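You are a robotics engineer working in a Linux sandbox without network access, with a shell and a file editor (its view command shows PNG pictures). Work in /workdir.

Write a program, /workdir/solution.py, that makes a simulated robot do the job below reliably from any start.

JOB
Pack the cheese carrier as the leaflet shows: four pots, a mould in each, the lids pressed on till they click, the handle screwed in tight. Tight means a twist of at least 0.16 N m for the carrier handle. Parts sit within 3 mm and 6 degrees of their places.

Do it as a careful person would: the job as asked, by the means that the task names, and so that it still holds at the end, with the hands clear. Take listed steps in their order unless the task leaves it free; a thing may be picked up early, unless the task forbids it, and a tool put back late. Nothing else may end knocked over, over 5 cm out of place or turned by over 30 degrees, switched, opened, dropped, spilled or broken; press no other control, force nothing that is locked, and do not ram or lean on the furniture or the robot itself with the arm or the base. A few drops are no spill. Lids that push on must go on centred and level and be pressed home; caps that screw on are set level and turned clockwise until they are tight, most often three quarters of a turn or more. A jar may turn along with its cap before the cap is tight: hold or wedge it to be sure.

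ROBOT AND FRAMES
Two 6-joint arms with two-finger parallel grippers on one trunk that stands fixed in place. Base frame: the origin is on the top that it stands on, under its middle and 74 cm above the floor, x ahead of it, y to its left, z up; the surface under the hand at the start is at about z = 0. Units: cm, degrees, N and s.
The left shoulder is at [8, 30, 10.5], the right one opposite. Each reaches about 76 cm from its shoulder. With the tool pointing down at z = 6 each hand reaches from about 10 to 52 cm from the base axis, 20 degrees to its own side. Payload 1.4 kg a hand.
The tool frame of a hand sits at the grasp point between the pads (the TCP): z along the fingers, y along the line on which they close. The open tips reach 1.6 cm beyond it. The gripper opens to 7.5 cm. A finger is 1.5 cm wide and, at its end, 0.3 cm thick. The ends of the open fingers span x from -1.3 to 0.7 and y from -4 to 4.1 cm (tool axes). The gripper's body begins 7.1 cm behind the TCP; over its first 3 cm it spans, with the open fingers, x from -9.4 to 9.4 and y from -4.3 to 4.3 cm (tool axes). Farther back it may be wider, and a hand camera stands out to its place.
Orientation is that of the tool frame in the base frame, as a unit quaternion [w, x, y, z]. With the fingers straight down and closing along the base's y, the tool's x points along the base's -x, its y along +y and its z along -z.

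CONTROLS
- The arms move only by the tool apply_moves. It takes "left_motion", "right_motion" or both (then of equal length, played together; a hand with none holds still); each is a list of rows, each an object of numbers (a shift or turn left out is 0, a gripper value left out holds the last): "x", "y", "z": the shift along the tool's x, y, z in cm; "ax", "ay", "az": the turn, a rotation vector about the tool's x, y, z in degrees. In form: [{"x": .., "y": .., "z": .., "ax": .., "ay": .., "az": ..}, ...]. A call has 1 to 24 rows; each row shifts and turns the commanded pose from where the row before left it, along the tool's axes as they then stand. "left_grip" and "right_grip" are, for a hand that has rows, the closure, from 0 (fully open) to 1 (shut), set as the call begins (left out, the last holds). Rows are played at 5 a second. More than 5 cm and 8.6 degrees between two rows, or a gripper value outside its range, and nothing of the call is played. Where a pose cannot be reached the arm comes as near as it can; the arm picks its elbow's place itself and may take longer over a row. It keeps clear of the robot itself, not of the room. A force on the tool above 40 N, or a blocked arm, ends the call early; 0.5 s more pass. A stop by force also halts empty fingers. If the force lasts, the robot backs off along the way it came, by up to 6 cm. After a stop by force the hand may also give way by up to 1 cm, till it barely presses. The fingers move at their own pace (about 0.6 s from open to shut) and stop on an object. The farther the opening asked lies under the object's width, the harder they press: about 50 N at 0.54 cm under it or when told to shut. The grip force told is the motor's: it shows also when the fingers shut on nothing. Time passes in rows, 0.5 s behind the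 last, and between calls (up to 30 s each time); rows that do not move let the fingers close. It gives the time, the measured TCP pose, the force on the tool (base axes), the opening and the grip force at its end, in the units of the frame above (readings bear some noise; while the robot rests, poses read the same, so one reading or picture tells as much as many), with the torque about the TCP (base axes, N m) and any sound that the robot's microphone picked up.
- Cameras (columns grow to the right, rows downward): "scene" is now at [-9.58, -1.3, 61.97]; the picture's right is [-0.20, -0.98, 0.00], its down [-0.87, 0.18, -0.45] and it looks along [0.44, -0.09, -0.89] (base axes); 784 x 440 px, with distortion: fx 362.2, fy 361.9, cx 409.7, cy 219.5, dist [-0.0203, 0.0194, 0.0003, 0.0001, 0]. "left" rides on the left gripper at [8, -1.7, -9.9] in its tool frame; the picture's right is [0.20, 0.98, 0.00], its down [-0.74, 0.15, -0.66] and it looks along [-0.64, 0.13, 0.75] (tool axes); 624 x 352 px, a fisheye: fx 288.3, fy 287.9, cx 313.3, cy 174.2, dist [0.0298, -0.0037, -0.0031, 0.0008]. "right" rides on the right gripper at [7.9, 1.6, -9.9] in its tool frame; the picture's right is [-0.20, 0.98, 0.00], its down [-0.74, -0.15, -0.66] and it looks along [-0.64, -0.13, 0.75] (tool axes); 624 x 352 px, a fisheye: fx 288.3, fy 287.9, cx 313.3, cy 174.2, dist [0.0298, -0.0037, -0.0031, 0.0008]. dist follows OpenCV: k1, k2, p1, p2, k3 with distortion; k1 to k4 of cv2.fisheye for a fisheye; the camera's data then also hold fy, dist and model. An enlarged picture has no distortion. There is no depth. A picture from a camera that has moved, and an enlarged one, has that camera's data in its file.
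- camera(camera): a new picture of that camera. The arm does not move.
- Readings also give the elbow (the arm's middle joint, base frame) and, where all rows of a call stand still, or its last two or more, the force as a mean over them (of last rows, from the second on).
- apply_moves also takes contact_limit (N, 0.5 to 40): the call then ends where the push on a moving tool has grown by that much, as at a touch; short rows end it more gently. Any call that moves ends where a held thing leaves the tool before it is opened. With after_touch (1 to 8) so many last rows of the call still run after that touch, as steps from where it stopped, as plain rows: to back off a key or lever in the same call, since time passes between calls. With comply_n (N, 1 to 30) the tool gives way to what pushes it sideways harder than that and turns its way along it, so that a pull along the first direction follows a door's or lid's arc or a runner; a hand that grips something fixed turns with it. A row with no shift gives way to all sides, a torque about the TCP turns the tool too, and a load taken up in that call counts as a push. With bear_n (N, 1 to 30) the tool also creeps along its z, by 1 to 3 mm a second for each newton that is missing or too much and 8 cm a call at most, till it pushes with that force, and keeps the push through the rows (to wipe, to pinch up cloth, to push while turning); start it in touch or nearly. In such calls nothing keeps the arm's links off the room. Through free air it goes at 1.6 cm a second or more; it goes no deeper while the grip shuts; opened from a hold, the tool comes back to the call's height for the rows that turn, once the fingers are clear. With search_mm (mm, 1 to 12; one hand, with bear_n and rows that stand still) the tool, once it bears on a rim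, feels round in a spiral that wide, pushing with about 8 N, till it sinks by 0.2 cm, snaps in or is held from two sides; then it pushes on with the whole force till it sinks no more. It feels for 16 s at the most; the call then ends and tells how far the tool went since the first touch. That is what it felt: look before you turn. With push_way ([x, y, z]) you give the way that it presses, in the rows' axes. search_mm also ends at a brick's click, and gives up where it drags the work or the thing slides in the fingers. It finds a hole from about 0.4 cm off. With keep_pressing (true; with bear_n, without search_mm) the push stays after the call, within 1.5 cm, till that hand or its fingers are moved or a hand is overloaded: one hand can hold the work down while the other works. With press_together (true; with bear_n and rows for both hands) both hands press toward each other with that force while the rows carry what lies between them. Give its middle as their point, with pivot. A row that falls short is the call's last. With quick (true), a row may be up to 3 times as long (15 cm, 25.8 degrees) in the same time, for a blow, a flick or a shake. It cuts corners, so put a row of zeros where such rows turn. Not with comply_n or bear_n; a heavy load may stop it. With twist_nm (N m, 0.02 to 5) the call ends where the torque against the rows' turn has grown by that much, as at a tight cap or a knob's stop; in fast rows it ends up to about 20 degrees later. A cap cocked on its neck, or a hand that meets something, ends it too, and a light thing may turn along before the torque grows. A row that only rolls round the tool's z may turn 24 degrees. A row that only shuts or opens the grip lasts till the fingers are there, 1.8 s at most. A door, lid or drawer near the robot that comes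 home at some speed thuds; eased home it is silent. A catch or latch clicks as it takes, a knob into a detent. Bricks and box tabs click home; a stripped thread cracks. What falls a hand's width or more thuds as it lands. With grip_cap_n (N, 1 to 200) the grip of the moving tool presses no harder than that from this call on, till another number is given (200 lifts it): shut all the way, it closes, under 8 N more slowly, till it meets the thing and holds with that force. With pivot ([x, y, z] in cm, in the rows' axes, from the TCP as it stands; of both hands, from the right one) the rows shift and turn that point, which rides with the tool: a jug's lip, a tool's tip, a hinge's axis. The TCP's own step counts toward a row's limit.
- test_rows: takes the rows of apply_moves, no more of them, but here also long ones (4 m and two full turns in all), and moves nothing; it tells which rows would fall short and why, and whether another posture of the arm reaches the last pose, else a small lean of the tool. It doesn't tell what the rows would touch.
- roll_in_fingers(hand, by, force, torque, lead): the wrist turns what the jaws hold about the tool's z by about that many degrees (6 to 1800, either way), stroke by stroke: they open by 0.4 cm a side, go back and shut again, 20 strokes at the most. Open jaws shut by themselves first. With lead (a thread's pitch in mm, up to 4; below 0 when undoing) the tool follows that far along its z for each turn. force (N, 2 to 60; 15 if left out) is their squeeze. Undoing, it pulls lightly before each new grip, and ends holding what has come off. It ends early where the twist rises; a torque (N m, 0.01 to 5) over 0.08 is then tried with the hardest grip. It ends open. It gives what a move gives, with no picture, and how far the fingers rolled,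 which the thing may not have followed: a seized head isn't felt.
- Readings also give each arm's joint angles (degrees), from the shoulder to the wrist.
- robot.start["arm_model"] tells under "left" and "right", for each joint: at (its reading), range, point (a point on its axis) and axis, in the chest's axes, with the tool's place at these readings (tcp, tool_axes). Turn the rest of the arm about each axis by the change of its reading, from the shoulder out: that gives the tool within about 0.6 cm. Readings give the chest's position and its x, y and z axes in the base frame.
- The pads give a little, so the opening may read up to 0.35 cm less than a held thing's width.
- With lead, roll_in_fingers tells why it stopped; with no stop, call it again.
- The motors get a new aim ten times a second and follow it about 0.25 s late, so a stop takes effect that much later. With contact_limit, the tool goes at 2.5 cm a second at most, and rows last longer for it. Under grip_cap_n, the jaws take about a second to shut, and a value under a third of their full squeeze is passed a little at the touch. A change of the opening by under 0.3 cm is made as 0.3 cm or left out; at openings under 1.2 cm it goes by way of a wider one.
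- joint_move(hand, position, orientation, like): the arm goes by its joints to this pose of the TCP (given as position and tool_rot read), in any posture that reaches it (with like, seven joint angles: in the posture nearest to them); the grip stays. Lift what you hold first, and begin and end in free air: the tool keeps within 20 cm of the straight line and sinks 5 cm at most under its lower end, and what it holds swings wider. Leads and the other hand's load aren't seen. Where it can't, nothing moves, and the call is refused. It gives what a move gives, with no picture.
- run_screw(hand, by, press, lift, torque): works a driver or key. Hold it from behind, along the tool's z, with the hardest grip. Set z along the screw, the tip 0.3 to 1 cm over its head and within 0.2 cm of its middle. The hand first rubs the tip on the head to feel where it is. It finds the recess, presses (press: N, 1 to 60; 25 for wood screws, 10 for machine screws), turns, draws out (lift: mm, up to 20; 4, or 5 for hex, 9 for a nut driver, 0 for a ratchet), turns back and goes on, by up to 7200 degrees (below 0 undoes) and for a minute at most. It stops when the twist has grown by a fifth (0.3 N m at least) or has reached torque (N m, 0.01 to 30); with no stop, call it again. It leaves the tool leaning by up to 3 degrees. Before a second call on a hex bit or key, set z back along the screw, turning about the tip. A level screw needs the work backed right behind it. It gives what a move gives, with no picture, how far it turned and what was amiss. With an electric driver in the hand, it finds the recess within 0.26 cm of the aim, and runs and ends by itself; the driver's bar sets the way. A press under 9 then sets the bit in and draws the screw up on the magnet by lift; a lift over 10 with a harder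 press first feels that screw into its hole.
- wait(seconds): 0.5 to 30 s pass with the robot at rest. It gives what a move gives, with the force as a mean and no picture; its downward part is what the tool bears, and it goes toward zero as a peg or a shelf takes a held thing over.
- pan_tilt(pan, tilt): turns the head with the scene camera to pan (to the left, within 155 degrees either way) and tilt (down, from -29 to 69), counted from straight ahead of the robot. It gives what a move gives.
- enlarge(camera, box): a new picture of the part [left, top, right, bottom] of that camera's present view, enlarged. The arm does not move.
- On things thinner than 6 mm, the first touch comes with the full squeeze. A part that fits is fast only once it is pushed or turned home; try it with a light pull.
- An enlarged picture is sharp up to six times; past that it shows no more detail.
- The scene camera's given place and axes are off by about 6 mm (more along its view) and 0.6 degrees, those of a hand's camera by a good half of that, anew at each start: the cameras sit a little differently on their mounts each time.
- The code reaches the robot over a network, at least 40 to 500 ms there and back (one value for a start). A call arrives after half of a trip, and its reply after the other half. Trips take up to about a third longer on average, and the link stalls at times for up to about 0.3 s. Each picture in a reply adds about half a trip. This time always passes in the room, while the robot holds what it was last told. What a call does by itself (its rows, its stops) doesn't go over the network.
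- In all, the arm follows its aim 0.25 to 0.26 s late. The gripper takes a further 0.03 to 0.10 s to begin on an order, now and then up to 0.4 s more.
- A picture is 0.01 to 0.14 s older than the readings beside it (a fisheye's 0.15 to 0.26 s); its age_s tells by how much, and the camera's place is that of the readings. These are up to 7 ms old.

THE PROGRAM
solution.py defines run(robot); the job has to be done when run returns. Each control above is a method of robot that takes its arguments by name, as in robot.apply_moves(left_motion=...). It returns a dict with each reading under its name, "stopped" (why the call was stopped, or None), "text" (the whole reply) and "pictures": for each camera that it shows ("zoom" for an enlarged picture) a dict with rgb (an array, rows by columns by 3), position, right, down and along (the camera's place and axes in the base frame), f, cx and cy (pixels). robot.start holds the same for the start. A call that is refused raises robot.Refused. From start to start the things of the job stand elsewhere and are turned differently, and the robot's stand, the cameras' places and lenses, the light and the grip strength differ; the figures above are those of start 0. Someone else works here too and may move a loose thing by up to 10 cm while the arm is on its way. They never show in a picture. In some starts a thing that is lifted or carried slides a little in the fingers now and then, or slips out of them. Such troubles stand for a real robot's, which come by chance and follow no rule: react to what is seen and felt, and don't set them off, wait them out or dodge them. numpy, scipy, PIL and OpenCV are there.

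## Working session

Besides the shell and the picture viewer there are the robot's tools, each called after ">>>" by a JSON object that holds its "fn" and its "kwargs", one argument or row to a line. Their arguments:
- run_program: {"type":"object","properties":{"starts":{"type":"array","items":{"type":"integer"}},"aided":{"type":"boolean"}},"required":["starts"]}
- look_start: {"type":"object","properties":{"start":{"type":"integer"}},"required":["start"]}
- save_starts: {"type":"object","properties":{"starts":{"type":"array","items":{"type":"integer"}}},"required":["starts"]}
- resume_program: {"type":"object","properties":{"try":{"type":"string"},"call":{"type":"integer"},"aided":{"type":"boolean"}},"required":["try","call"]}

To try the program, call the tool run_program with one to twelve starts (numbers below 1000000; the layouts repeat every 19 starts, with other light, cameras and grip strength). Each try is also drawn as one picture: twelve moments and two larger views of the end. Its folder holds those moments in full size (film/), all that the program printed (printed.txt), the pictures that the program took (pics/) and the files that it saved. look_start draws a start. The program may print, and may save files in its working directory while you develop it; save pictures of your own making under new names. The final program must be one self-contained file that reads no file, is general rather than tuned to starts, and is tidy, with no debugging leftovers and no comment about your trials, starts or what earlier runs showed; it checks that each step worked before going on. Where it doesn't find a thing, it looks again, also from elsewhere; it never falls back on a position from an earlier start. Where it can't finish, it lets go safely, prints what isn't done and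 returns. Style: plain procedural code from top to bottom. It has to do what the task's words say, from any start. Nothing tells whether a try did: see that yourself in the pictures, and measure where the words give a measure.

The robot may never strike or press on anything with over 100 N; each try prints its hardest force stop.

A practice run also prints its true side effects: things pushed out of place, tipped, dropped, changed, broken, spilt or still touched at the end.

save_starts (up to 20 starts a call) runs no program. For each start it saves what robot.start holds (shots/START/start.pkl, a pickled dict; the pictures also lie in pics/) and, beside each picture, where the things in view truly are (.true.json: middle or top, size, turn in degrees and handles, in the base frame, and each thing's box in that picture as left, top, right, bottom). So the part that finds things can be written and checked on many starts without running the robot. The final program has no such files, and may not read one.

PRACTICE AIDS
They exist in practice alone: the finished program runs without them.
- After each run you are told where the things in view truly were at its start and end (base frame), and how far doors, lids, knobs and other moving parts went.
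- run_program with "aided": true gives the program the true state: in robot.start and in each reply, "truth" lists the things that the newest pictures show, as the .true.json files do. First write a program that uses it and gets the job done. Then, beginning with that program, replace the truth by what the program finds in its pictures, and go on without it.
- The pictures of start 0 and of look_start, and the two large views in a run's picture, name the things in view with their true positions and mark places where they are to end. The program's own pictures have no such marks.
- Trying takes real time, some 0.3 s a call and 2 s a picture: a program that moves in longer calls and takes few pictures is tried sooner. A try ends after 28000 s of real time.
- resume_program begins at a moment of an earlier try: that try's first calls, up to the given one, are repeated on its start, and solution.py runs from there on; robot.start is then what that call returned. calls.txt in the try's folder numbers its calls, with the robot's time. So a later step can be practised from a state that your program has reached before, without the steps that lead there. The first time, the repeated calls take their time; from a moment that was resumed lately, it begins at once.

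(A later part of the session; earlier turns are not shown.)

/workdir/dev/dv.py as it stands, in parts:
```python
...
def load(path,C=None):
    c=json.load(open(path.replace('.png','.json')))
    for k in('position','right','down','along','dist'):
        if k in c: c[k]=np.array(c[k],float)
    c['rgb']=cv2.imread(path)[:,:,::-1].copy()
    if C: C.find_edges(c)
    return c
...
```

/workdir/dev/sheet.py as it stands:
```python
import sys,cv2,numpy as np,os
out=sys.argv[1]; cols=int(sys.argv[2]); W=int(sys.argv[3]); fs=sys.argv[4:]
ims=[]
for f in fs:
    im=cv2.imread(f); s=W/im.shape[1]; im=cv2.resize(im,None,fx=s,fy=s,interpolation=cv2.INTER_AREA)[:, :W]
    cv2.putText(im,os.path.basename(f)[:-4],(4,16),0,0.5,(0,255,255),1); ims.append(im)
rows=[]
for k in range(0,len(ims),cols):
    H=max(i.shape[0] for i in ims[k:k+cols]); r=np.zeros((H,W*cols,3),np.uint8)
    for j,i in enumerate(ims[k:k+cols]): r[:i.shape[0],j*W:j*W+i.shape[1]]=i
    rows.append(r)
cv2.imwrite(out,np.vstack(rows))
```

```bash
cd /workdir/runs/008_start7; du -sh .; df -h /workdir | tail -1; head -260 printed.txt | grep -v mount | cut -c1-230
```

```text
5.7G	.
/dev/vda        252G  7.2G   74G   9% /
    PLAN mould 3 [ 39.27 -34.93  -0.  ] 15 -8.47 51.71
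#165 t=205.0 w=7  right_motion=18 right_grip=0.0 -> [39.24, -35.0, 9.6] F [-0.6, 1.0, -1.3] T [0.01, -0.01, -0.02] w 7.5 0.0  
    tips [-0.23 -0.17  0.67] 0.86
    v166 sight [ 37.59 -34.87   0.51] [-0.03 -0.06  1.  ] fit 0.21/169
the mould is not where it was seen
#167 t=207.9 w=12  right_motion=9 -> [24.36, -40.52, 15.82] F [1.0, 0.3, 0.2] T [-0.01, 0.01, 0.0] w 7.5 0.1  
    v169 loose_mould [ 37.22 -29.25  -0.02] [ 0. -0.  1.] fit 0.82/184; [20.13 -8.42  0.5 ] [-0.01  0.01  1.  ] fit 0.32/172; [42.81  1.61  0.49] [ 0. -0.  1.] fit 0.32/101; [ 11.65 -33.61   0.5 ] [-0.    0.01  1.  ] fit 0.21/176
    v169 loose_lid [ 30.79 -10.48   0.3 ] [ 0.01 -0.    1.  ] fit 0.86/162; [ 30.83 -26.76   0.29] [ 0.01 -0.    1.  ] fit 0.84/154; [ 30.8  -18.62   0.31] [ 0.01 -0.01  1.  ] fit 0.83/156; [ 30.84 -34.85   0.31] [ 0.01 -0.01  1. 
    PLAN mould 3 [ 37.22 -29.25  -0.02] 15 1.34 51.71
#170 t=212.1 w=18  right_motion=10 right_grip=0.0 -> [36.9, -29.28, 9.68] F [0.3, -0.2, 0.2] T [0.01, 0.01, -0.02] w 7.5 0.0  
    tips [-0.21 -0.17  0.7 ] 0.86
    v171 sight [ 37.78 -30.34   0.66] [-0.02  0.02  1.  ] fit 0.93/175
    level [1.35 1.   0.  ] skew [-1.64 -3.08  0.46]
#172 t=213.5 w=22  right_motion=2 right_grip=0.09 -> [37.71, -29.9, 8.2] F [0.3, 0.5, 1.1] T [0.01, 0.05, 0.0] w 6.8 0.0  
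    v173 sight [ 37.61 -30.31   0.6 ] [-0.  0.  1.] fit 0.92/175
    level [0.04 0.04 0.  ] skew [-1.68 -3.04  0.47]
#174 t=215.7 w=26  right_motion=4 contact_limit=14 -> [37.62, -30.28, 5.51] F [0.6, -0.1, 0.5] T [0.01, 0.02, 0.04] w 6.8 0.2  
    grasp error [0.09 0.02 0.07] [ 1.28 -0.01  4.74]
#175 t=216.9 w=28  right_motion=1 right_grip=1.0 grip_cap_n=40 -> [37.59, -30.4, 5.43] F [0.1, -0.1, 1.6] T [0.02, 0.03, -0.02] w 5.32 35.2  
#176 t=220.2 w=34  right_motion=13 -> [28.87, -1.06, 12.96] F [-1.2, -0.8, -1.5] T [0.0, -0.06, 0.01] w 5.32 35.3  
    v177 seat [28.77 -1.12  8.11] [0.01 0.01 1.  ] fit 0.86/133; [32.74  3.38  0.06] [ 0.   -0.01  1.  ] fit 0.84/682
    level [-0.44 -0.25  0.  ] skew [-1.22 -2.85  0.36]
    v177 below [28.48 -1.24  1.54] [-0.  0.  1.] fit 0.95/88
    below off [-0.03 -0.03  0.09]
#178 t=221.9 w=39  right_motion=1 -> [28.56, -1.37, 11.84] F [0.4, 0.9, -0.5] T [0.01, 0.01, 0.01] w 5.32 35.1  
#179 t=222.7 w=40  right_motion=1 -> [28.47, -1.17, 12.17] F [1.0, 1.2, 0.2] T [-0.01, -0.01, -0.01] w 5.32 35.5  
#180 t=223.5 w=41  right_motion=1 -> [28.55, -1.22, 12.21] F [-0.9, -0.4, -0.5] T [-0.02, -0.02, 0.01] w 5.32 35.2  
#181 t=224.3 w=44  right_motion=1 -> [28.56, -1.19, 12.19] F [-0.3, 0.4, -0.9] T [-0.01, 0.0, 0.01] w 5.32 35.4  
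    v182 seat [28.53 -1.2   7.34] [-0. -0.  1.] fit 0.90/134; [32.83  3.26  0.02] [-0. -0.  1.] fit 0.85/666
    level [-0.01  0.04  0.  ] skew [-1.25 -2.82  0.37]
    v182 below [28.48 -1.26  1.53] [-0.  0.  1.] fit 0.95/86
    below off [-0.05 -0.03  0.11]
    hover error [0.04 0.06 0.09] [-0.03 -0.21]
#183 t=226.0 w=49  right_motion=1 -> [28.49, -1.31, 11.55] F [-0.8, -1.7, -1.9] T [0.04, 0.02, -0.03] w 5.32 35.0  
#184 t=226.8 w=50  right_motion=1 -> [28.61, -1.31, 11.58] F [1.9, 1.4, -1.2] T [0.01, -0.01, 0.02] w 5.32 35.5  
#185 t=227.6 w=52  right_motion=1 -> [28.52, -1.23, 11.69] F [-1.5, -1.5, -2.5] T [0.01, -0.02, 0.0] w 5.32 35.3  
    mouth error [ 0.   -0.    0.04]
#186 t=229.6 w=55  right_motion=6 contact_limit=12 -> [28.54, -1.12, 8.68] F [0.2, 0.4, -0.7] T [-0.04, -0.02, 0.01] w 5.32 35.2  
    seat error [0.02 0.11 0.4 ]
#187 t=230.6 w=57  right_motion=1 right_grip=0.09 grip_cap_n=200 -> [28.54, -1.12, 8.68] F [-1.0, -0.4, -0.2] T [-0.01, -0.03, 0.03] w 6.83 0.1  
#188 t=232.1 w=59  right_motion=4 -> [28.54, -1.1, 11.92] F [-1.2, -0.7, -0.5] T [0.01, 0.01, -0.01] w 6.83 0.1  
    level [-0.26 -0.19  0.  ] skew [-0.95 -2.73  0.29]
    v189 check [28.53 -1.27  2.72] [-0.    0.01  1.  ] fit 0.95/127; [32.79  3.23  0.02] [-0. -0.  1.] fit 0.86/920
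    CHECK mould [0.01 0.02 0.1 ] [-0.11  0.44]
SAVED mould3 189
    PLAN lid 0 [ 30.79 -10.48   0.3 ] 30 38.18 50.48
#190 t=235.1 w=65  right_motion=7 right_grip=0.0 -> [30.5, -10.63, 7.04] F [-0.2, -0.8, -0.4] T [-0.01, -0.03, -0.01] w 7.5 0.0  
    v191 sight [ 31.73 -11.61   0.27] [-0.01  0.01  1.  ] fit 0.92/138
    level [0.56 0.42 0.  ] skew [-1.56 -2.75  0.63]
#192 t=236.4 w=69  right_motion=2 right_grip=0.52 -> [31.31, -11.74, 4.64] F [0.8, 0.4, 0.5] T [-0.04, -0.01, -0.01] w 3.61 0.1  
    v193 sight [ 31.61 -11.6    0.26] [0.01 0.   1.  ] fit 0.85/133
    level [ 0.05 -0.45  0.  ] skew [-1.35 -3.14  0.52]
#194 t=237.9 w=74  right_motion=3 contact_limit=14 -> [31.41, -11.87, 2.92] F [0.1, -1.0, 0.2] T [-0.06, 0.03, 0.01] w 3.61 0.0  
    grasp error [ 0.09 -0.02 -0.05] [1.02 0.08 2.48]
#195 t=239.6 w=76  right_motion=1 right_grip=1.0 grip_cap_n=30 -> [31.41, -11.84, 2.87] F [-0.1, 0.3, 2.0] T [0.0, 0.02, -0.02] w 1.74 25.8  
#196 t=243.1 w=82  right_motion=14 -> [36.94, 7.23, 12.48] F [-1.1, -1.5, -0.7] T [-0.02, -0.01, -0.02] w 1.74 26.5  
    v197 seat [37.14  7.41  9.94] [-0.01  0.    1.  ] fit 0.83/98; [33.02  3.29 -0.17] [ 0.01 -0.01  1.  ] fit 0.81/550
    level [-0.47 -0.37  0.  ] skew [-0.83 -3.01  0.25]
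    v197 below [37.37  7.67  2.48] [-0.  0.  1.] fit 0.84/116
    below off [ 0.01 -0.03  0.04]
#198 t=245.0 w=88  right_motion=2 -> [37.17, 7.6, 11.11] F [2.5, 2.5, 1.3] T [-0.04, 0.0, -0.04] w 1.74 26.6  
#199 t=245.8 w=89  right_motion=1 -> [37.16, 7.51, 10.81] F [-0.2, -0.3, -0.4] T [-0.01, -0.01, -0.04] w 1.74 26.4  
#200 t=246.6 w=90  right_motion=1 -> [37.17, 7.5, 10.82] F [-1.1, 0.3, 0.1] T [0.04, 0.03, 0.01] w 1.74 25.9  
#201 t=247.4 w=92  right_motion=1 -> [37.21, 7.48, 10.6] F [-0.4, 0.5, 0.0] T [0.01, -0.05, -0.05] w 1.74 26.4  
    v202 seat [37.29  7.66  8.04] [-0.    0.01  1.  ] fit 0.79/97; [33.18  3.11 -0.16] [ 0. -0.  1.] fit 0.79/548
    level [-0.14 -0.09  0.  ] skew [-0.69 -2.96  0.17]
    v202 below [37.47  7.54  2.5 ] [-0.  0.  1.] fit 0.79/87
    below off [-0.01 -0.05  0.05]
    hover error [-0.18  0.11 -0.36] [-0.14  0.46]
#203 t=249.3 w=98  right_motion=1 -> [37.37, 7.25, 10.44] F [-1.8, -2.7, -1.8] T [0.05, -0.08, -0.01] w 1.74 26.3  
#204 t=250.1 w=100  right_motion=1 -> [37.3, 7.48, 10.85] F [-2.9, -3.3, -1.1] T [-0.01, -0.06, -0.03] w 1.74 26.8  
#205 t=251.0 w=102  right_motion=1 -> [37.41, 7.34, 10.59] F [2.1, 1.7, 0.4] T [-0.04, -0.02, -0.04] w 1.74 26.2  
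#206 t=251.8 w=103  right_motion=1 -> [37.44, 7.3, 10.54] F [0.3, 0.1, 0.3] T [0.0, 0.0, -0.01] w 1.74 26.1  
    mouth error [ 0.05 -0.04  0.03]
#207 t=252.8 w=105  right_motion=2 contact_limit=12 -> [37.42, 7.37, 9.97] F [1.3, -0.1, 1.6] T [-0.01, -0.02, -0.02] w 1.74 26.1  
    seat error [0.03 0.03 0.3 ]
#208 t=254.6 w=112  right_motion=6 bear_n=12 push_way=[ 0.44 -0.01  0.9 ] -> [37.45, 7.41, 9.82] F [-1.3, -0.6, 6.8] T [-0.12, 0.01, -0.02] w 1.74 26.7  
    press error [0.06 0.07 0.15]
#209 t=256.4 w=118  right_motion=6 bear_n=22 push_way=[ 0.44 -0.01  0.9 ] -> [38.02, 8.12, 9.77] F [-1.5, -2.9, 10.7] T [-0.11, 0.08, -0.02] w 1.74 25.8  
    press error [0.63 0.78 0.1 ]
#210 t=257.4 w=122  right_motion=1 right_grip=0.52 grip_cap_n=200 -> [38.21, 8.35, 9.11] F [-3.0, -2.5, 7.9] T [-0.07, -0.07, -0.05] w 3.64 0.0  {'heard': 'snap'}
#211 t=258.9 w=126  right_motion=4 -> [37.89, 7.96, 9.39] F [-0.8, -0.9, -0.5] T [0.02, -0.03, -0.02] w 3.64 0.2  
    level [ 0.17 -0.04  0.  ] skew [-0.75 -3.12  0.21]
    v212 check [37.45  7.4   7.19] [-0.02  0.    1.  ] fit 0.86/114; [33.18  3.12 -0.26] [-0. -0.  1.] fit 0.70/460
    CHECK lid [-0.01 -0.23  0.14] [-1.11  0.02]
SAVED lid0 212
    PLAN lid 2 [ 30.8  -18.62   0.31] 15 24.6 58.7
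#213 t=263.1 w=135  right_motion=13 right_grip=0.0 -> [30.42, -19.09, 6.82] F [-0.4, 0.6, 0.2] T [-0.03, 0.0, 0.0] w 7.5 0.1  
    v214 sight [ 31.53 -19.9    0.63] [-0.01  0.01  1.  ] fit 0.94/147
    level [0.62 0.62 0.  ] skew [-1.56 -2.82  0.38]
#215 t=264.4 w=139  right_motion=2 right_grip=0.52 -> [31.2, -19.91, 5.04] F [0.0, 0.3, -0.5] T [-0.02, -0.02, 0.05] w 3.61 0.0  
    v216 sight [ 31.39 -19.82   0.56] [ 0. -0.  1.] fit 0.95/142
    level [-0.02 -0.06  0.  ] skew [-1.52 -2.86  0.37]
#217 t=266.0 w=142  right_motion=3 contact_limit=14 -> [31.35, -19.95, 3.32] F [-0.2, -0.6, -0.3] T [-0.03, 0.02, 0.0] w 3.61 0.1  
#218 t=266.8 w=143  right_motion=1 -> [31.28, -19.89, 3.25] F [1.1, -0.2, 0.3] T [-0.02, -0.02, 0.03] w 3.61 0.0  
    grasp error [ 0.06  0.01 -0.09] [0.58 0.01 2.63]
#219 t=268.6 w=146  right_motion=1 right_grip=1.0 grip_cap_n=30 -> [31.29, -19.91, 3.26] F [2.1, 0.9, 0.9] T [-0.01, 0.0, -0.03] w 1.74 27.8  
#220 t=272.1 w=151  right_motion=14 -> [28.58, 7.33, 12.47] F [-0.2, -0.7, -0.1] T [-0.01, 0.03, 0.0] w 1.74 27.8  
    v221 seat [28.64  7.47  9.81] [-0.02 -0.01  1.  ] fit 0.83/100; [32.99  3.38  0.12] [ 0.01 -0.01  1.  ] fit 0.70/907
    level [-0.34 -0.67  0.  ] skew [-0.79 -2.93  0.2 ]
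    v221 below [28.6   7.51  2.88] [-0.  0.  1.] fit 0.83/94
    below off [-0.02 -0.06  0.08]
#222 t=274.0 w=156  right_motion=1 -> [28.44, 7.37, 11.42] F [-2.4, -2.0, -0.8] T [0.01, -0.01, -0.02] w 1.74 27.3  
#223 t=274.8 w=157  right_motion=1 -> [28.53, 7.4, 11.46] F [-3.0, -2.1, -1.6] T [-0.01, 0.0, 0.03] w 1.74 28.5  
    v224 seat [28.49  7.47  8.84] [0. 0. 1.] fit 0.81/93; [33.16  3.27  0.13] [ 0.01 -0.01  1.  ] fit 0.71/865
    level [-0.34 -0.43  0.  ] skew [-0.26 -2.86  0.08]
    v224 below [28.72  7.44  2.87] [-0.  0.  1.] fit 0.78/71
    below off [-0.03 -0.05  0.08]
    hover error [-0.21  0.02  0.09] [-0.25  0.49]
#225 t=276.6 w=162  right_motion=1 -> [28.71, 7.35, 10.67] F [-0.3, 0.1, -0.2] T [-0.02, -0.02, -0.06] w 1.74 27.5  
#226 t=277.5 w=164  right_motion=1 -> [28.81, 7.36, 10.87] F [-2.0, -1.7, -1.0] T [-0.02, -0.02, -0.02] w 1.74 28.0  
#227 t=278.3 w=166  right_motion=1 -> [28.82, 7.36, 10.88] F [0.5, -1.2, -0.5] T [0.02, 0.02, -0.01] w 1.74 27.7  
#228 t=279.1 w=167  right_motion=1 -> [28.82, 7.38, 10.85] F [0.1, -0.9, -0.8] T [-0.05, -0.02, -0.01] w 1.74 28.4  
    mouth error [ 0.06  0.02 -0.07]
#229 t=280.3 w=169  right_motion=2 contact_limit=12 -> [28.64, 7.4, 10.35] F [-1.0, -1.8, -0.9] T [0.01, -0.02, -0.02] w 1.74 28.1  
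    seat error [-0.12  0.04  0.27]
#230 t=282.1 w=174  right_motion=6 bear_n=12 push_way=[ 0.2  -0.01  0.98] -> [28.72, 7.37, 10.19] F [0.7, 0.8, 9.1] T [-0.13, 0.01, -0.02] w 1.74 28.0  
    press error [-0.04  0.01  0.11]
#231 t=284.1 w=179  right_motion=6 bear_n=22 push_way=[ 0.2  -0.01  0.98] -> [28.68, 7.41, 9.94] F [-1.5, -0.5, 14.7] T [-0.13, -0.06, -0.02] w 1.74 27.9  {'heard': 'snap'}
    press error [-0.08  0.05 -0.14]
#232 t=285.1 w=181  right_motion=1 right_grip=0.52 grip_cap_n=200 -> [28.74, 7.67, 9.49] F [-1.5, -1.8, 10.3] T [-0.15, -0.16, -0.01] w 3.61 0.0  
#233 t=286.5 w=185  right_motion=4 -> [28.72, 7.66, 9.72] F [-0.1, -0.7, 0.2] T [0.02, -0.03, 0.04] w 3.64 0.0  
    level [-0.43 -0.51  0.  ] skew [ 0.38 -2.76 -0.08]
    v234 check [28.77  7.33  7.63] [-0.01  0.01  1.  ] fit 0.84/88; [33.3   3.14  0.22] [-0.  0.  1.] fit 0.67/698
    CHECK lid [-0.03 -0.09  0.1 ] [-0.83  0.5 ]
SAVED lid2 234
    PLAN lid 1 [ 30.83 -26.76   0.29] 15 7.38 42.32
#235 t=292.2 w=194  right_motion=21 right_grip=0.0 -> [30.77, -26.87, 6.96] F [0.5, 0.4, 0.3] T [0.03, -0.02, 0.01] w 7.5 0.0  
    v236 sight [ 31.26 -28.08   0.6 ] [0.01 0.03 1.  ] fit 0.84/147
    level [ 1.72 -0.63  0.  ] skew [-1.2  -3.6   0.32]
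#237 t=293.5 w=198  right_motion=2 right_grip=0.52 -> [31.03, -27.86, 5.03] F [-1.8, 0.3, -0.4] T [0.0, -0.01, 0.01] w 3.61 0.2  
    v238 sight [ 31.09 -27.75   0.66] [ 0.06 -0.01  1.  ] fit 0.74/140
    level [-0.79 -3.26  0.  ] skew [-0.02 -6.72  0.08]
#239 t=295.1 w=201  right_motion=3 contact_limit=14 -> [31.25, -27.88, 3.51] F [-0.5, -0.1, 0.7] T [-0.02, 0.02, 0.02] w 3.61 0.1  
#240 t=295.9 w=201  right_motion=1 -> [31.21, -27.9, 3.36] F [0.7, 0.3, 0.6] T [-0.02, 0.02, 0.0] w 3.61 0.0  
#241 t=296.8 w=202  right_motion=1 -> [31.17, -27.84, 3.38] F [0.5, 0.1, -0.1] T [0.04, -0.02, 0.0] w 3.61 0.0  
    grasp error [ 0.02 -0.01 -0.08] [0.45 0.02 2.23]
#242 t=298.4 w=204  right_motion=1 right_grip=1.0 grip_cap_n=30 -> [31.1, -27.8, 3.36] F [0.0, -0.3, 0.3] T [0.01, -0.04, 0.03] w 1.74 27.4  
#243 t=301.0 w=208  right_motion=10 -> [37.42, -1.31, 12.79] F [-1.4, -0.4, -0.6] T [0.0, -0.01, -0.03] w 1.74 27.1  
    v244 seat [37.5  -1.22 10.88] [ 0.01 -0.    0.71] fit 0.00/0; [32.68  3.8   1.  ] [ 0.   -0.01  1.  ] fit 0.27/714
the held part or the carrier is not where it should be
    PLAN lid 3 [ 30.84 -34.85   0.31] 15 -11.09 51.34
#245 t=306.2 w=215  right_motion=18 right_grip=0.0 -> [30.97, -34.71, 6.55] F [0.5, -0.4, 0.0] T [-0.04, -0.03, 0.0] w 7.5 0.1  
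    v246 sight [ 30.69 -35.38   1.5 ] [ 0.14 -0.08  0.99] fit 0.52/137
the lid is not where it was seen
#247 t=308.1 w=219  right_motion=5 -> [24.11, -40.54, 15.84] F [-1.5, 0.6, -1.7] T [-0.02, 0.0, 0.05] w 7.5 0.1  
    v249 loose_lid [41.84 -0.2   0.53] [-0. -0.  1.] fit 0.94/32; [ 30.84 -34.86   0.31] [ 0.01 -0.01  1.  ] fit 0.78/151; [ 47.58 -10.67   0.52] [-0.  0.  1.] fit 0.31/150; [47.4  -6.02  0.53] [-0.  0.  1.] fit 0.27/150
    PLAN lid 3 [41.84 -0.2   0.53] 25 -5.28 51.34
#250 t=313.8 w=227  right_motion=18 right_grip=0.0 -> [41.58, -0.2, 7.07] F [-0.7, -0.6, 0.0] T [0.0, -0.01, 0.0] w 7.5 0.0  
    v251 sight [41.98 -0.91  3.39] [-0.06  0.08  0.99] fit 0.29/137
the lid is not where it was seen
#252 t=318.1 w=233  right_motion=17 -> [24.16, -40.25, 15.95] F [-0.5, 0.6, 0.0] T [-0.01, 0.0, -0.03] w 7.5 0.1  
    v254 loose_lid [41.36 -0.05  0.51] [ 0. -0.  1.] fit 0.97/14; [ 30.84 -34.86   0.3 ] [ 0.01 -0.01  1.  ] fit 0.79/151; [ 47.6  -10.68   0.51] [-0.  0.  1.] fit 0.31/150
    PLAN lid 3 [41.36 -0.05  0.51] 25 100.24 51.34
#255 t=325.0 w=241  right_motion=24 right_grip=0.0 -> [41.23, -0.51, 11.38] F [-4.1, -3.0, -1.9] T [0.03, -0.04, -0.02] w 7.5 0.0  
#256 t=326.2 w=245  right_motion=3 right_grip=0.0 -> [41.24, -0.51, 11.19] F [0.3, -1.6, 14.8] T [-0.12, 0.51, 0.09] w 7.5 0.0  
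    v257 sight [42.39  1.07  1.42] [ 0.01 -0.01  1.  ] fit 0.14/148
the lid is not where it was seen
#258 t=331.9 w=257  right_motion=24 -> [24.86, -40.18, 14.16] F [-1.4, 0.7, -0.2] T [-0.01, 0.01, 0.0] w 7.5 0.1  
#259 t=332.7 w=258  right_motion=1 -> [24.86, -40.18, 14.16] F [0.3, 0.2, -0.8] T [-0.01, -0.01, 0.0] w 7.5 0.0  
    v261 loose_lid [ 30.84 -34.86   0.31] [ 0.01 -0.01  1.  ] fit 0.79/151; [ 47.65 -10.65   0.52] [0. 0. 1.] fit 0.32/150; [47.39 -6.01  0.54] [-0. -0.  1.] fit 0.25/150
    PLAN lid 3 [ 30.84 -34.86   0.31] 15 -11.1 51.34
#262 t=335.9 w=263  right_motion=6 right_grip=0.0 -> [30.72, -35.02, 6.84] F [-1.1, 0.7, 0.8] T [-0.01, -0.02, -0.01] w 7.5 0.1  
    v263 sight [ 30.74 -35.28   1.52] [ 0.13 -0.08  0.99] fit 0.51/139
the lid is not where it was seen
#264 t=337.9 w=267  right_motion=5 -> [24.13, -40.46, 15.75] F [1.3, 0.2, 0.6] T [-0.03, 0.02, 0.02] w 7.5 0.1  
    v266 loose_lid [ 30.84 -34.86   0.31] [ 0.01 -0.01  1.  ] fit 0.79/151; [ 47.6  -10.67   0.52] [0. 0. 1.] fit 0.31/150; [47.4  -6.02  0.53] [-0. -0.  1.] fit 0.27/150
    PLAN lid 3 [ 30.84 -34.86   0.31] 15 -11.1 51.34
#267 t=341.1 w=272  right_motion=6 right_grip=0.0 -> [30.66, -34.9, 6.96] F [0.0, -0.3, 0.6] T [0.0, 0.0, 0.0] w 7.5 0.0  
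    v268 sight [ 30.75 -35.3    1.53] [ 0.13 -0.09  0.99] fit 0.52/138
the lid is not where it was seen
#269 t=343.0 w=275  right_motion=5 -> [24.3, -40.28, 15.91] F [0.1, -0.3, 0.2] T [0.03, -0.03, -0.01] w 7.5 0.0  
    v271 loose_lid [ 30.84 -34.86   0.3 ] [ 0.01 -0.01  1.  ] fit 0.80/151; [ 47.62 -10.65   0.52] [0. 0. 1.] fit 0.31/150
    PLAN lid 3 [ 30.84 -34.86   0.3 ] 15 -11.1 51.34
#272 t=346.2 w=280  right_motion=6 right_grip=0.0 -> [30.6, -34.97, 6.89] F [0.2, 0.1, 0.2] T [-0.03, 0.01, 0.04] w 7.5 0.1  
    v273 sight [ 30.73 -35.3    1.53] [ 0.13 -0.08  0.99] fit 0.52/138
the lid is not where it was seen
#274 t=348.1 w=284  right_motion=5 -> [24.34, -40.33, 15.71] F [-0.6, 0.3, -2.1] T [0.02, -0.01, 0.03] w 7.5 0.0  
    v276 loose_lid [ 30.84 -34.85   0.31] [ 0.01 -0.01  1.  ] fit 0.79/151; [ 47.61 -10.66   0.52] [0. 0. 1.] fit 0.31/150; [47.74 -6.51  0.55] [-0. -0.  1.] fit 0.26/151
    PLAN lid 3 [ 30.84 -34.85   0.31] 15 -11.1 51.34
#277 t=351.3 w=289  right_motion=6 right_grip=0.0 -> [30.61, -34.92, 7.07] F [-1.0, 0.0, -0.2] T [-0.01, 0.03, -0.04] w 7.5 0.1  
    v278 sight [ 30.74 -35.28   1.55] [ 0.13 -0.09  0.99] fit 0.52/138
the lid is not where it was seen
#279 t=353.2 w=293  right_motion=5 -> [24.31, -40.36, 15.67] F [0.3, 1.5, 0.3] T [0.03, 0.02, 0.0] w 7.5 0.0  
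    v281 loose_lid [ 30.84 -34.86   0.31] [ 0.01 -0.01  1.  ] fit 0.79/151; [ 47.59 -10.68   0.52] [-0.  0.  1.] fit 0.31/150
    PLAN lid 3 [ 30.84 -34.86   0.31] 15 -11.1 51.34
#282 t=356.4 w=298  right_motion=6 right_grip=0.0 -> [30.57, -34.96, 6.96] F [0.7, -0.1, 0.6] T [0.0, 0.02, 0.01] w 7.5 0.0  
    v283 sight [ 30.73 -35.29   1.54] [ 0.13 -0.08  0.99] fit 0.51/138
the lid is not where it was seen
#284 t=358.3 w=301  right_motion=5 -> [24.16, -40.37, 15.8] F [-0.4, -0.1, -1.0] T [-0.02, -0.01, 0.02] w 7.5 0.0  
    v286 loose_lid [ 30.84 -34.85   0.31] [ 0.01 -0.01  1.  ] fit 0.79/151; [ 47.46 -10.4    0.55] [-0.  0.  1.] fit 0.25/152
    PLAN lid 3 [ 30.84 -34.85   0.31] 15 -11.1 51.34
#287 t=361.5 w=307  right_motion=6 right_grip=0.0 -> [30.54, -34.86, 6.86] F [0.7, -0.1, 0.3] T [-0.02, 0.01, 0.02] w 7.5 0.1  
    v288 sight [ 31.57 -35.44   0.49] [ 0.05 -0.1   0.99] fit 0.46/144
the lid is not where it was seen
#289 t=363.4 w=312  right_motion=5 -> [24.44, -40.54, 15.72] F [0.4, -0.1, -0.7] T [-0.02, -0.05, -0.03] w 7.5 0.0  
    v291 loose_lid [ 30.84 -34.85   0.31] [ 0.01 -0.01  1.  ] fit 0.79/151; [ 47.63 -10.65   0.52] [-0.  0.  1.] fit 0.31/150
    PLAN lid 3 [ 30.84 -34.85   0.31] 15 -11.1 51.34
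#292 t=366.7 w=316  right_motion=6 right_grip=0.0 -> [30.69, -34.85, 7.06] F [-0.3, 0.1, 0.5] T [0.04, 0.0, 0.01] w 7.5 0.1  
    v293 sight [ 30.72 -35.29   1.52] [ 0.13 -0.08  0.99] fit 0.53/139
the lid is not where it was seen
#294 t=368.6 w=320  right_motion=5 -> [24.17, -40.31, 15.77] F [0.1, 0.1, 0.5] T [-0.03, 0.03, -0.06] w 7.5 0.0  
    v296 loose_lid [ 30.84 -34.85   0.31] [ 0.01 -0.01  1.  ] fit 0.78/151; [ 47.62 -10.68   0.52] [0. 0. 1.] fit 0.31/150; [47.78 -6.5   0.55] [-0. -0.  1.] fit 0.30/151
    PLAN lid 3 [ 30.84 -34.85   0.31] 15 -11.1 51.34
#297 t=371.8 w=325  right_motion=6 right_grip=0.0 -> [30.66, -34.9, 6.9] F [-0.2, -0.4, 0.0] T [0.0, 0.0, -0.02] w 7.5 0.1  
    v298 sight [ 30.73 -35.32   1.55] [ 0.13 -0.08  0.99] fit 0.52/137
the lid is not where it was seen
#299 t=373.7 w=330  right_motion=5 -> [24.19, -40.46, 15.79] F [0.2, 0.3, -0.6] T [-0.02, 0.0, -0.01] w 7.5 0.1  
    v301 loose_lid [ 30.84 -34.86   0.31] [ 0.01 -0.01  1.  ] fit 0.80/151; [ 47.6  -10.69   0.51] [-0.  0.  1.] fit 0.30/150; [47.67 -6.53  0.55] [-0. -0.  1.] fit 0.28/151
    PLAN lid 3 [ 30.84 -34.86   0.31] 15 -11.1 51.34
#302 t=376.9 w=335  right_motion=6 right_grip=0.0 -> [30.64, -34.98, 7.12] F [-1.0, -0.2, 0.8] T [0.02, -0.01, -0.03] w 7.5 0.2  
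    v303 sight [ 30.74 -35.29   1.54] [ 0.13 -0.09  0.99] fit 0.52/139
the lid is not where it was seen
#304 t=378.8 w=339  right_motion=5 -> [24.24, -40.39, 15.67] F [-1.6, 0.0, -2.1] T [-0.01, -0.02, 0.0] w 7.5 0.0  
    v306 loose_lid [ 30.84 -34.85   0.31] [ 0.01 -0.01  1.  ] fit 0.79/151; [47.69 -6.51  0.53] [-0. -0.  1.] fit 0.26/151
    PLAN lid 3 [ 30.84 -34.85   0.31] 15 -11.1 51.34
#307 t=382.0 w=343  right_motion=6 right_grip=0.0 -> [30.77, -34.87, 6.92] F [-0.1, 0.0, 0.9] T [0.02, 0.02, 0.03] w 7.5 0.0  
    v308 sight [ 30.76 -35.3    1.4 ] [ 0.1  -0.05  0.99] fit 0.51/144
the lid is not where it was seen
#309 t=384.0 w=348  right_motion=5 -> [24.2, -40.43, 15.62] F [0.4, -0.3, -0.4] T [-0.01, 0.02, -0.03] w 7.5 0.0  
    v311 loose_lid [ 30.84 -34.85   0.31] [ 0.01 -0.01  1.  ] fit 0.79/151; [ 47.6  -10.63   0.52] [-0.  0.  1.] fit 0.31/150
    PLAN lid 3 [ 30.84 -34.85   0.31] 15 -11.1 51.34
#312 t=387.2 w=352  right_motion=6 right_grip=0.0 -> [30.65, -34.93, 7.09] F [-0.8, -0.2, 0.1] T [0.01, -0.03, 0.0] w 7.5 0.0  
    v313 sight [ 30.75 -35.27   1.55] [ 0.13 -0.09  0.99] fit 0.52/138
the lid is not where it was seen
#314 t=389.1 w=356  right_motion=5 -> [24.18, -40.28, 15.67] F [-2.3, -0.2, -0.9] T [-0.01, -0.06, 0.04] w 7.5 0.0  
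    v316 loose_lid [ 30.84 -34.85   0.31] [ 0.01 -0.01  1.  ] fit 0.78/151; [ 47.63 -10.67   0.52] [-0.  0.  1.] fit 0.31/150; [47.4  -5.97  0.53] [-0. -0.  1.] fit 0.25/150
```

```bash
cd /workdir/runs/008_start7; find . -maxdepth 1 -name 'v*' | awk -F'[v_]' '$2+0>300' | xargs rm -f; python ../../dev/sheet.py /tmp/s.jpg 3 624 v191_sight.jpg v197_seat.jpg v202_seat.jpg v212_check.jpg v224_seat.jpg v234_check.jpg; cd ../006_start7; python ../../dev/sheet.py /tmp/t.jpg 3 624 v097_sight.jpg v122_sight.jpg v144_sight.jpg v095_loose_mould.jpg v142_loose_mould.jpg v166_loose_mould.jpg; python - <<E
import pickle
d=pickle.load(open('/workdir/shots/7/start.pkl','rb'))
for k,v in d['arm_model']['right'].items(): print(k,v)
E
```

```text
at [0.39, 26.6, 0.0, 72.75, 83.17, 89.68, 0.37]
range [[-148.0, 173.0], [-88.0, 118.0], [0.0, 0.0], [2.0, 175.0], [-88.0, 88.0], [2.0, 178.0], [-118.0, 118.0]]
point [[6.0, -30.0, -4.09], [8.0, -29.98, 0.0], [8.0, -29.98, 0.0], [19.82, -29.9, 23.61], [44.97, -29.73, 25.55], [48.59, -29.71, 17.99], [44.49, -29.72, 14.63]]
axis [[0.0, 0.0, 1.0], [-0.0068, 1.0, 0.0], [0.0, 0.0, 0.0], [-0.0068, 1.0, 0.0], [-0.0068, 1.0, 0.0], [-0.999, -0.0067, 0.0438], [-0.0438, 0.0053, -0.999]]
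slides [False, False, False, False, False, False, False]
tcp [39.52, -29.65, 1.74]
tool_axes [[-0.999, -0.0003, 0.0438], [-0.0001, 1.0, 0.0053], [-0.0438, 0.0053, -0.999]]
```

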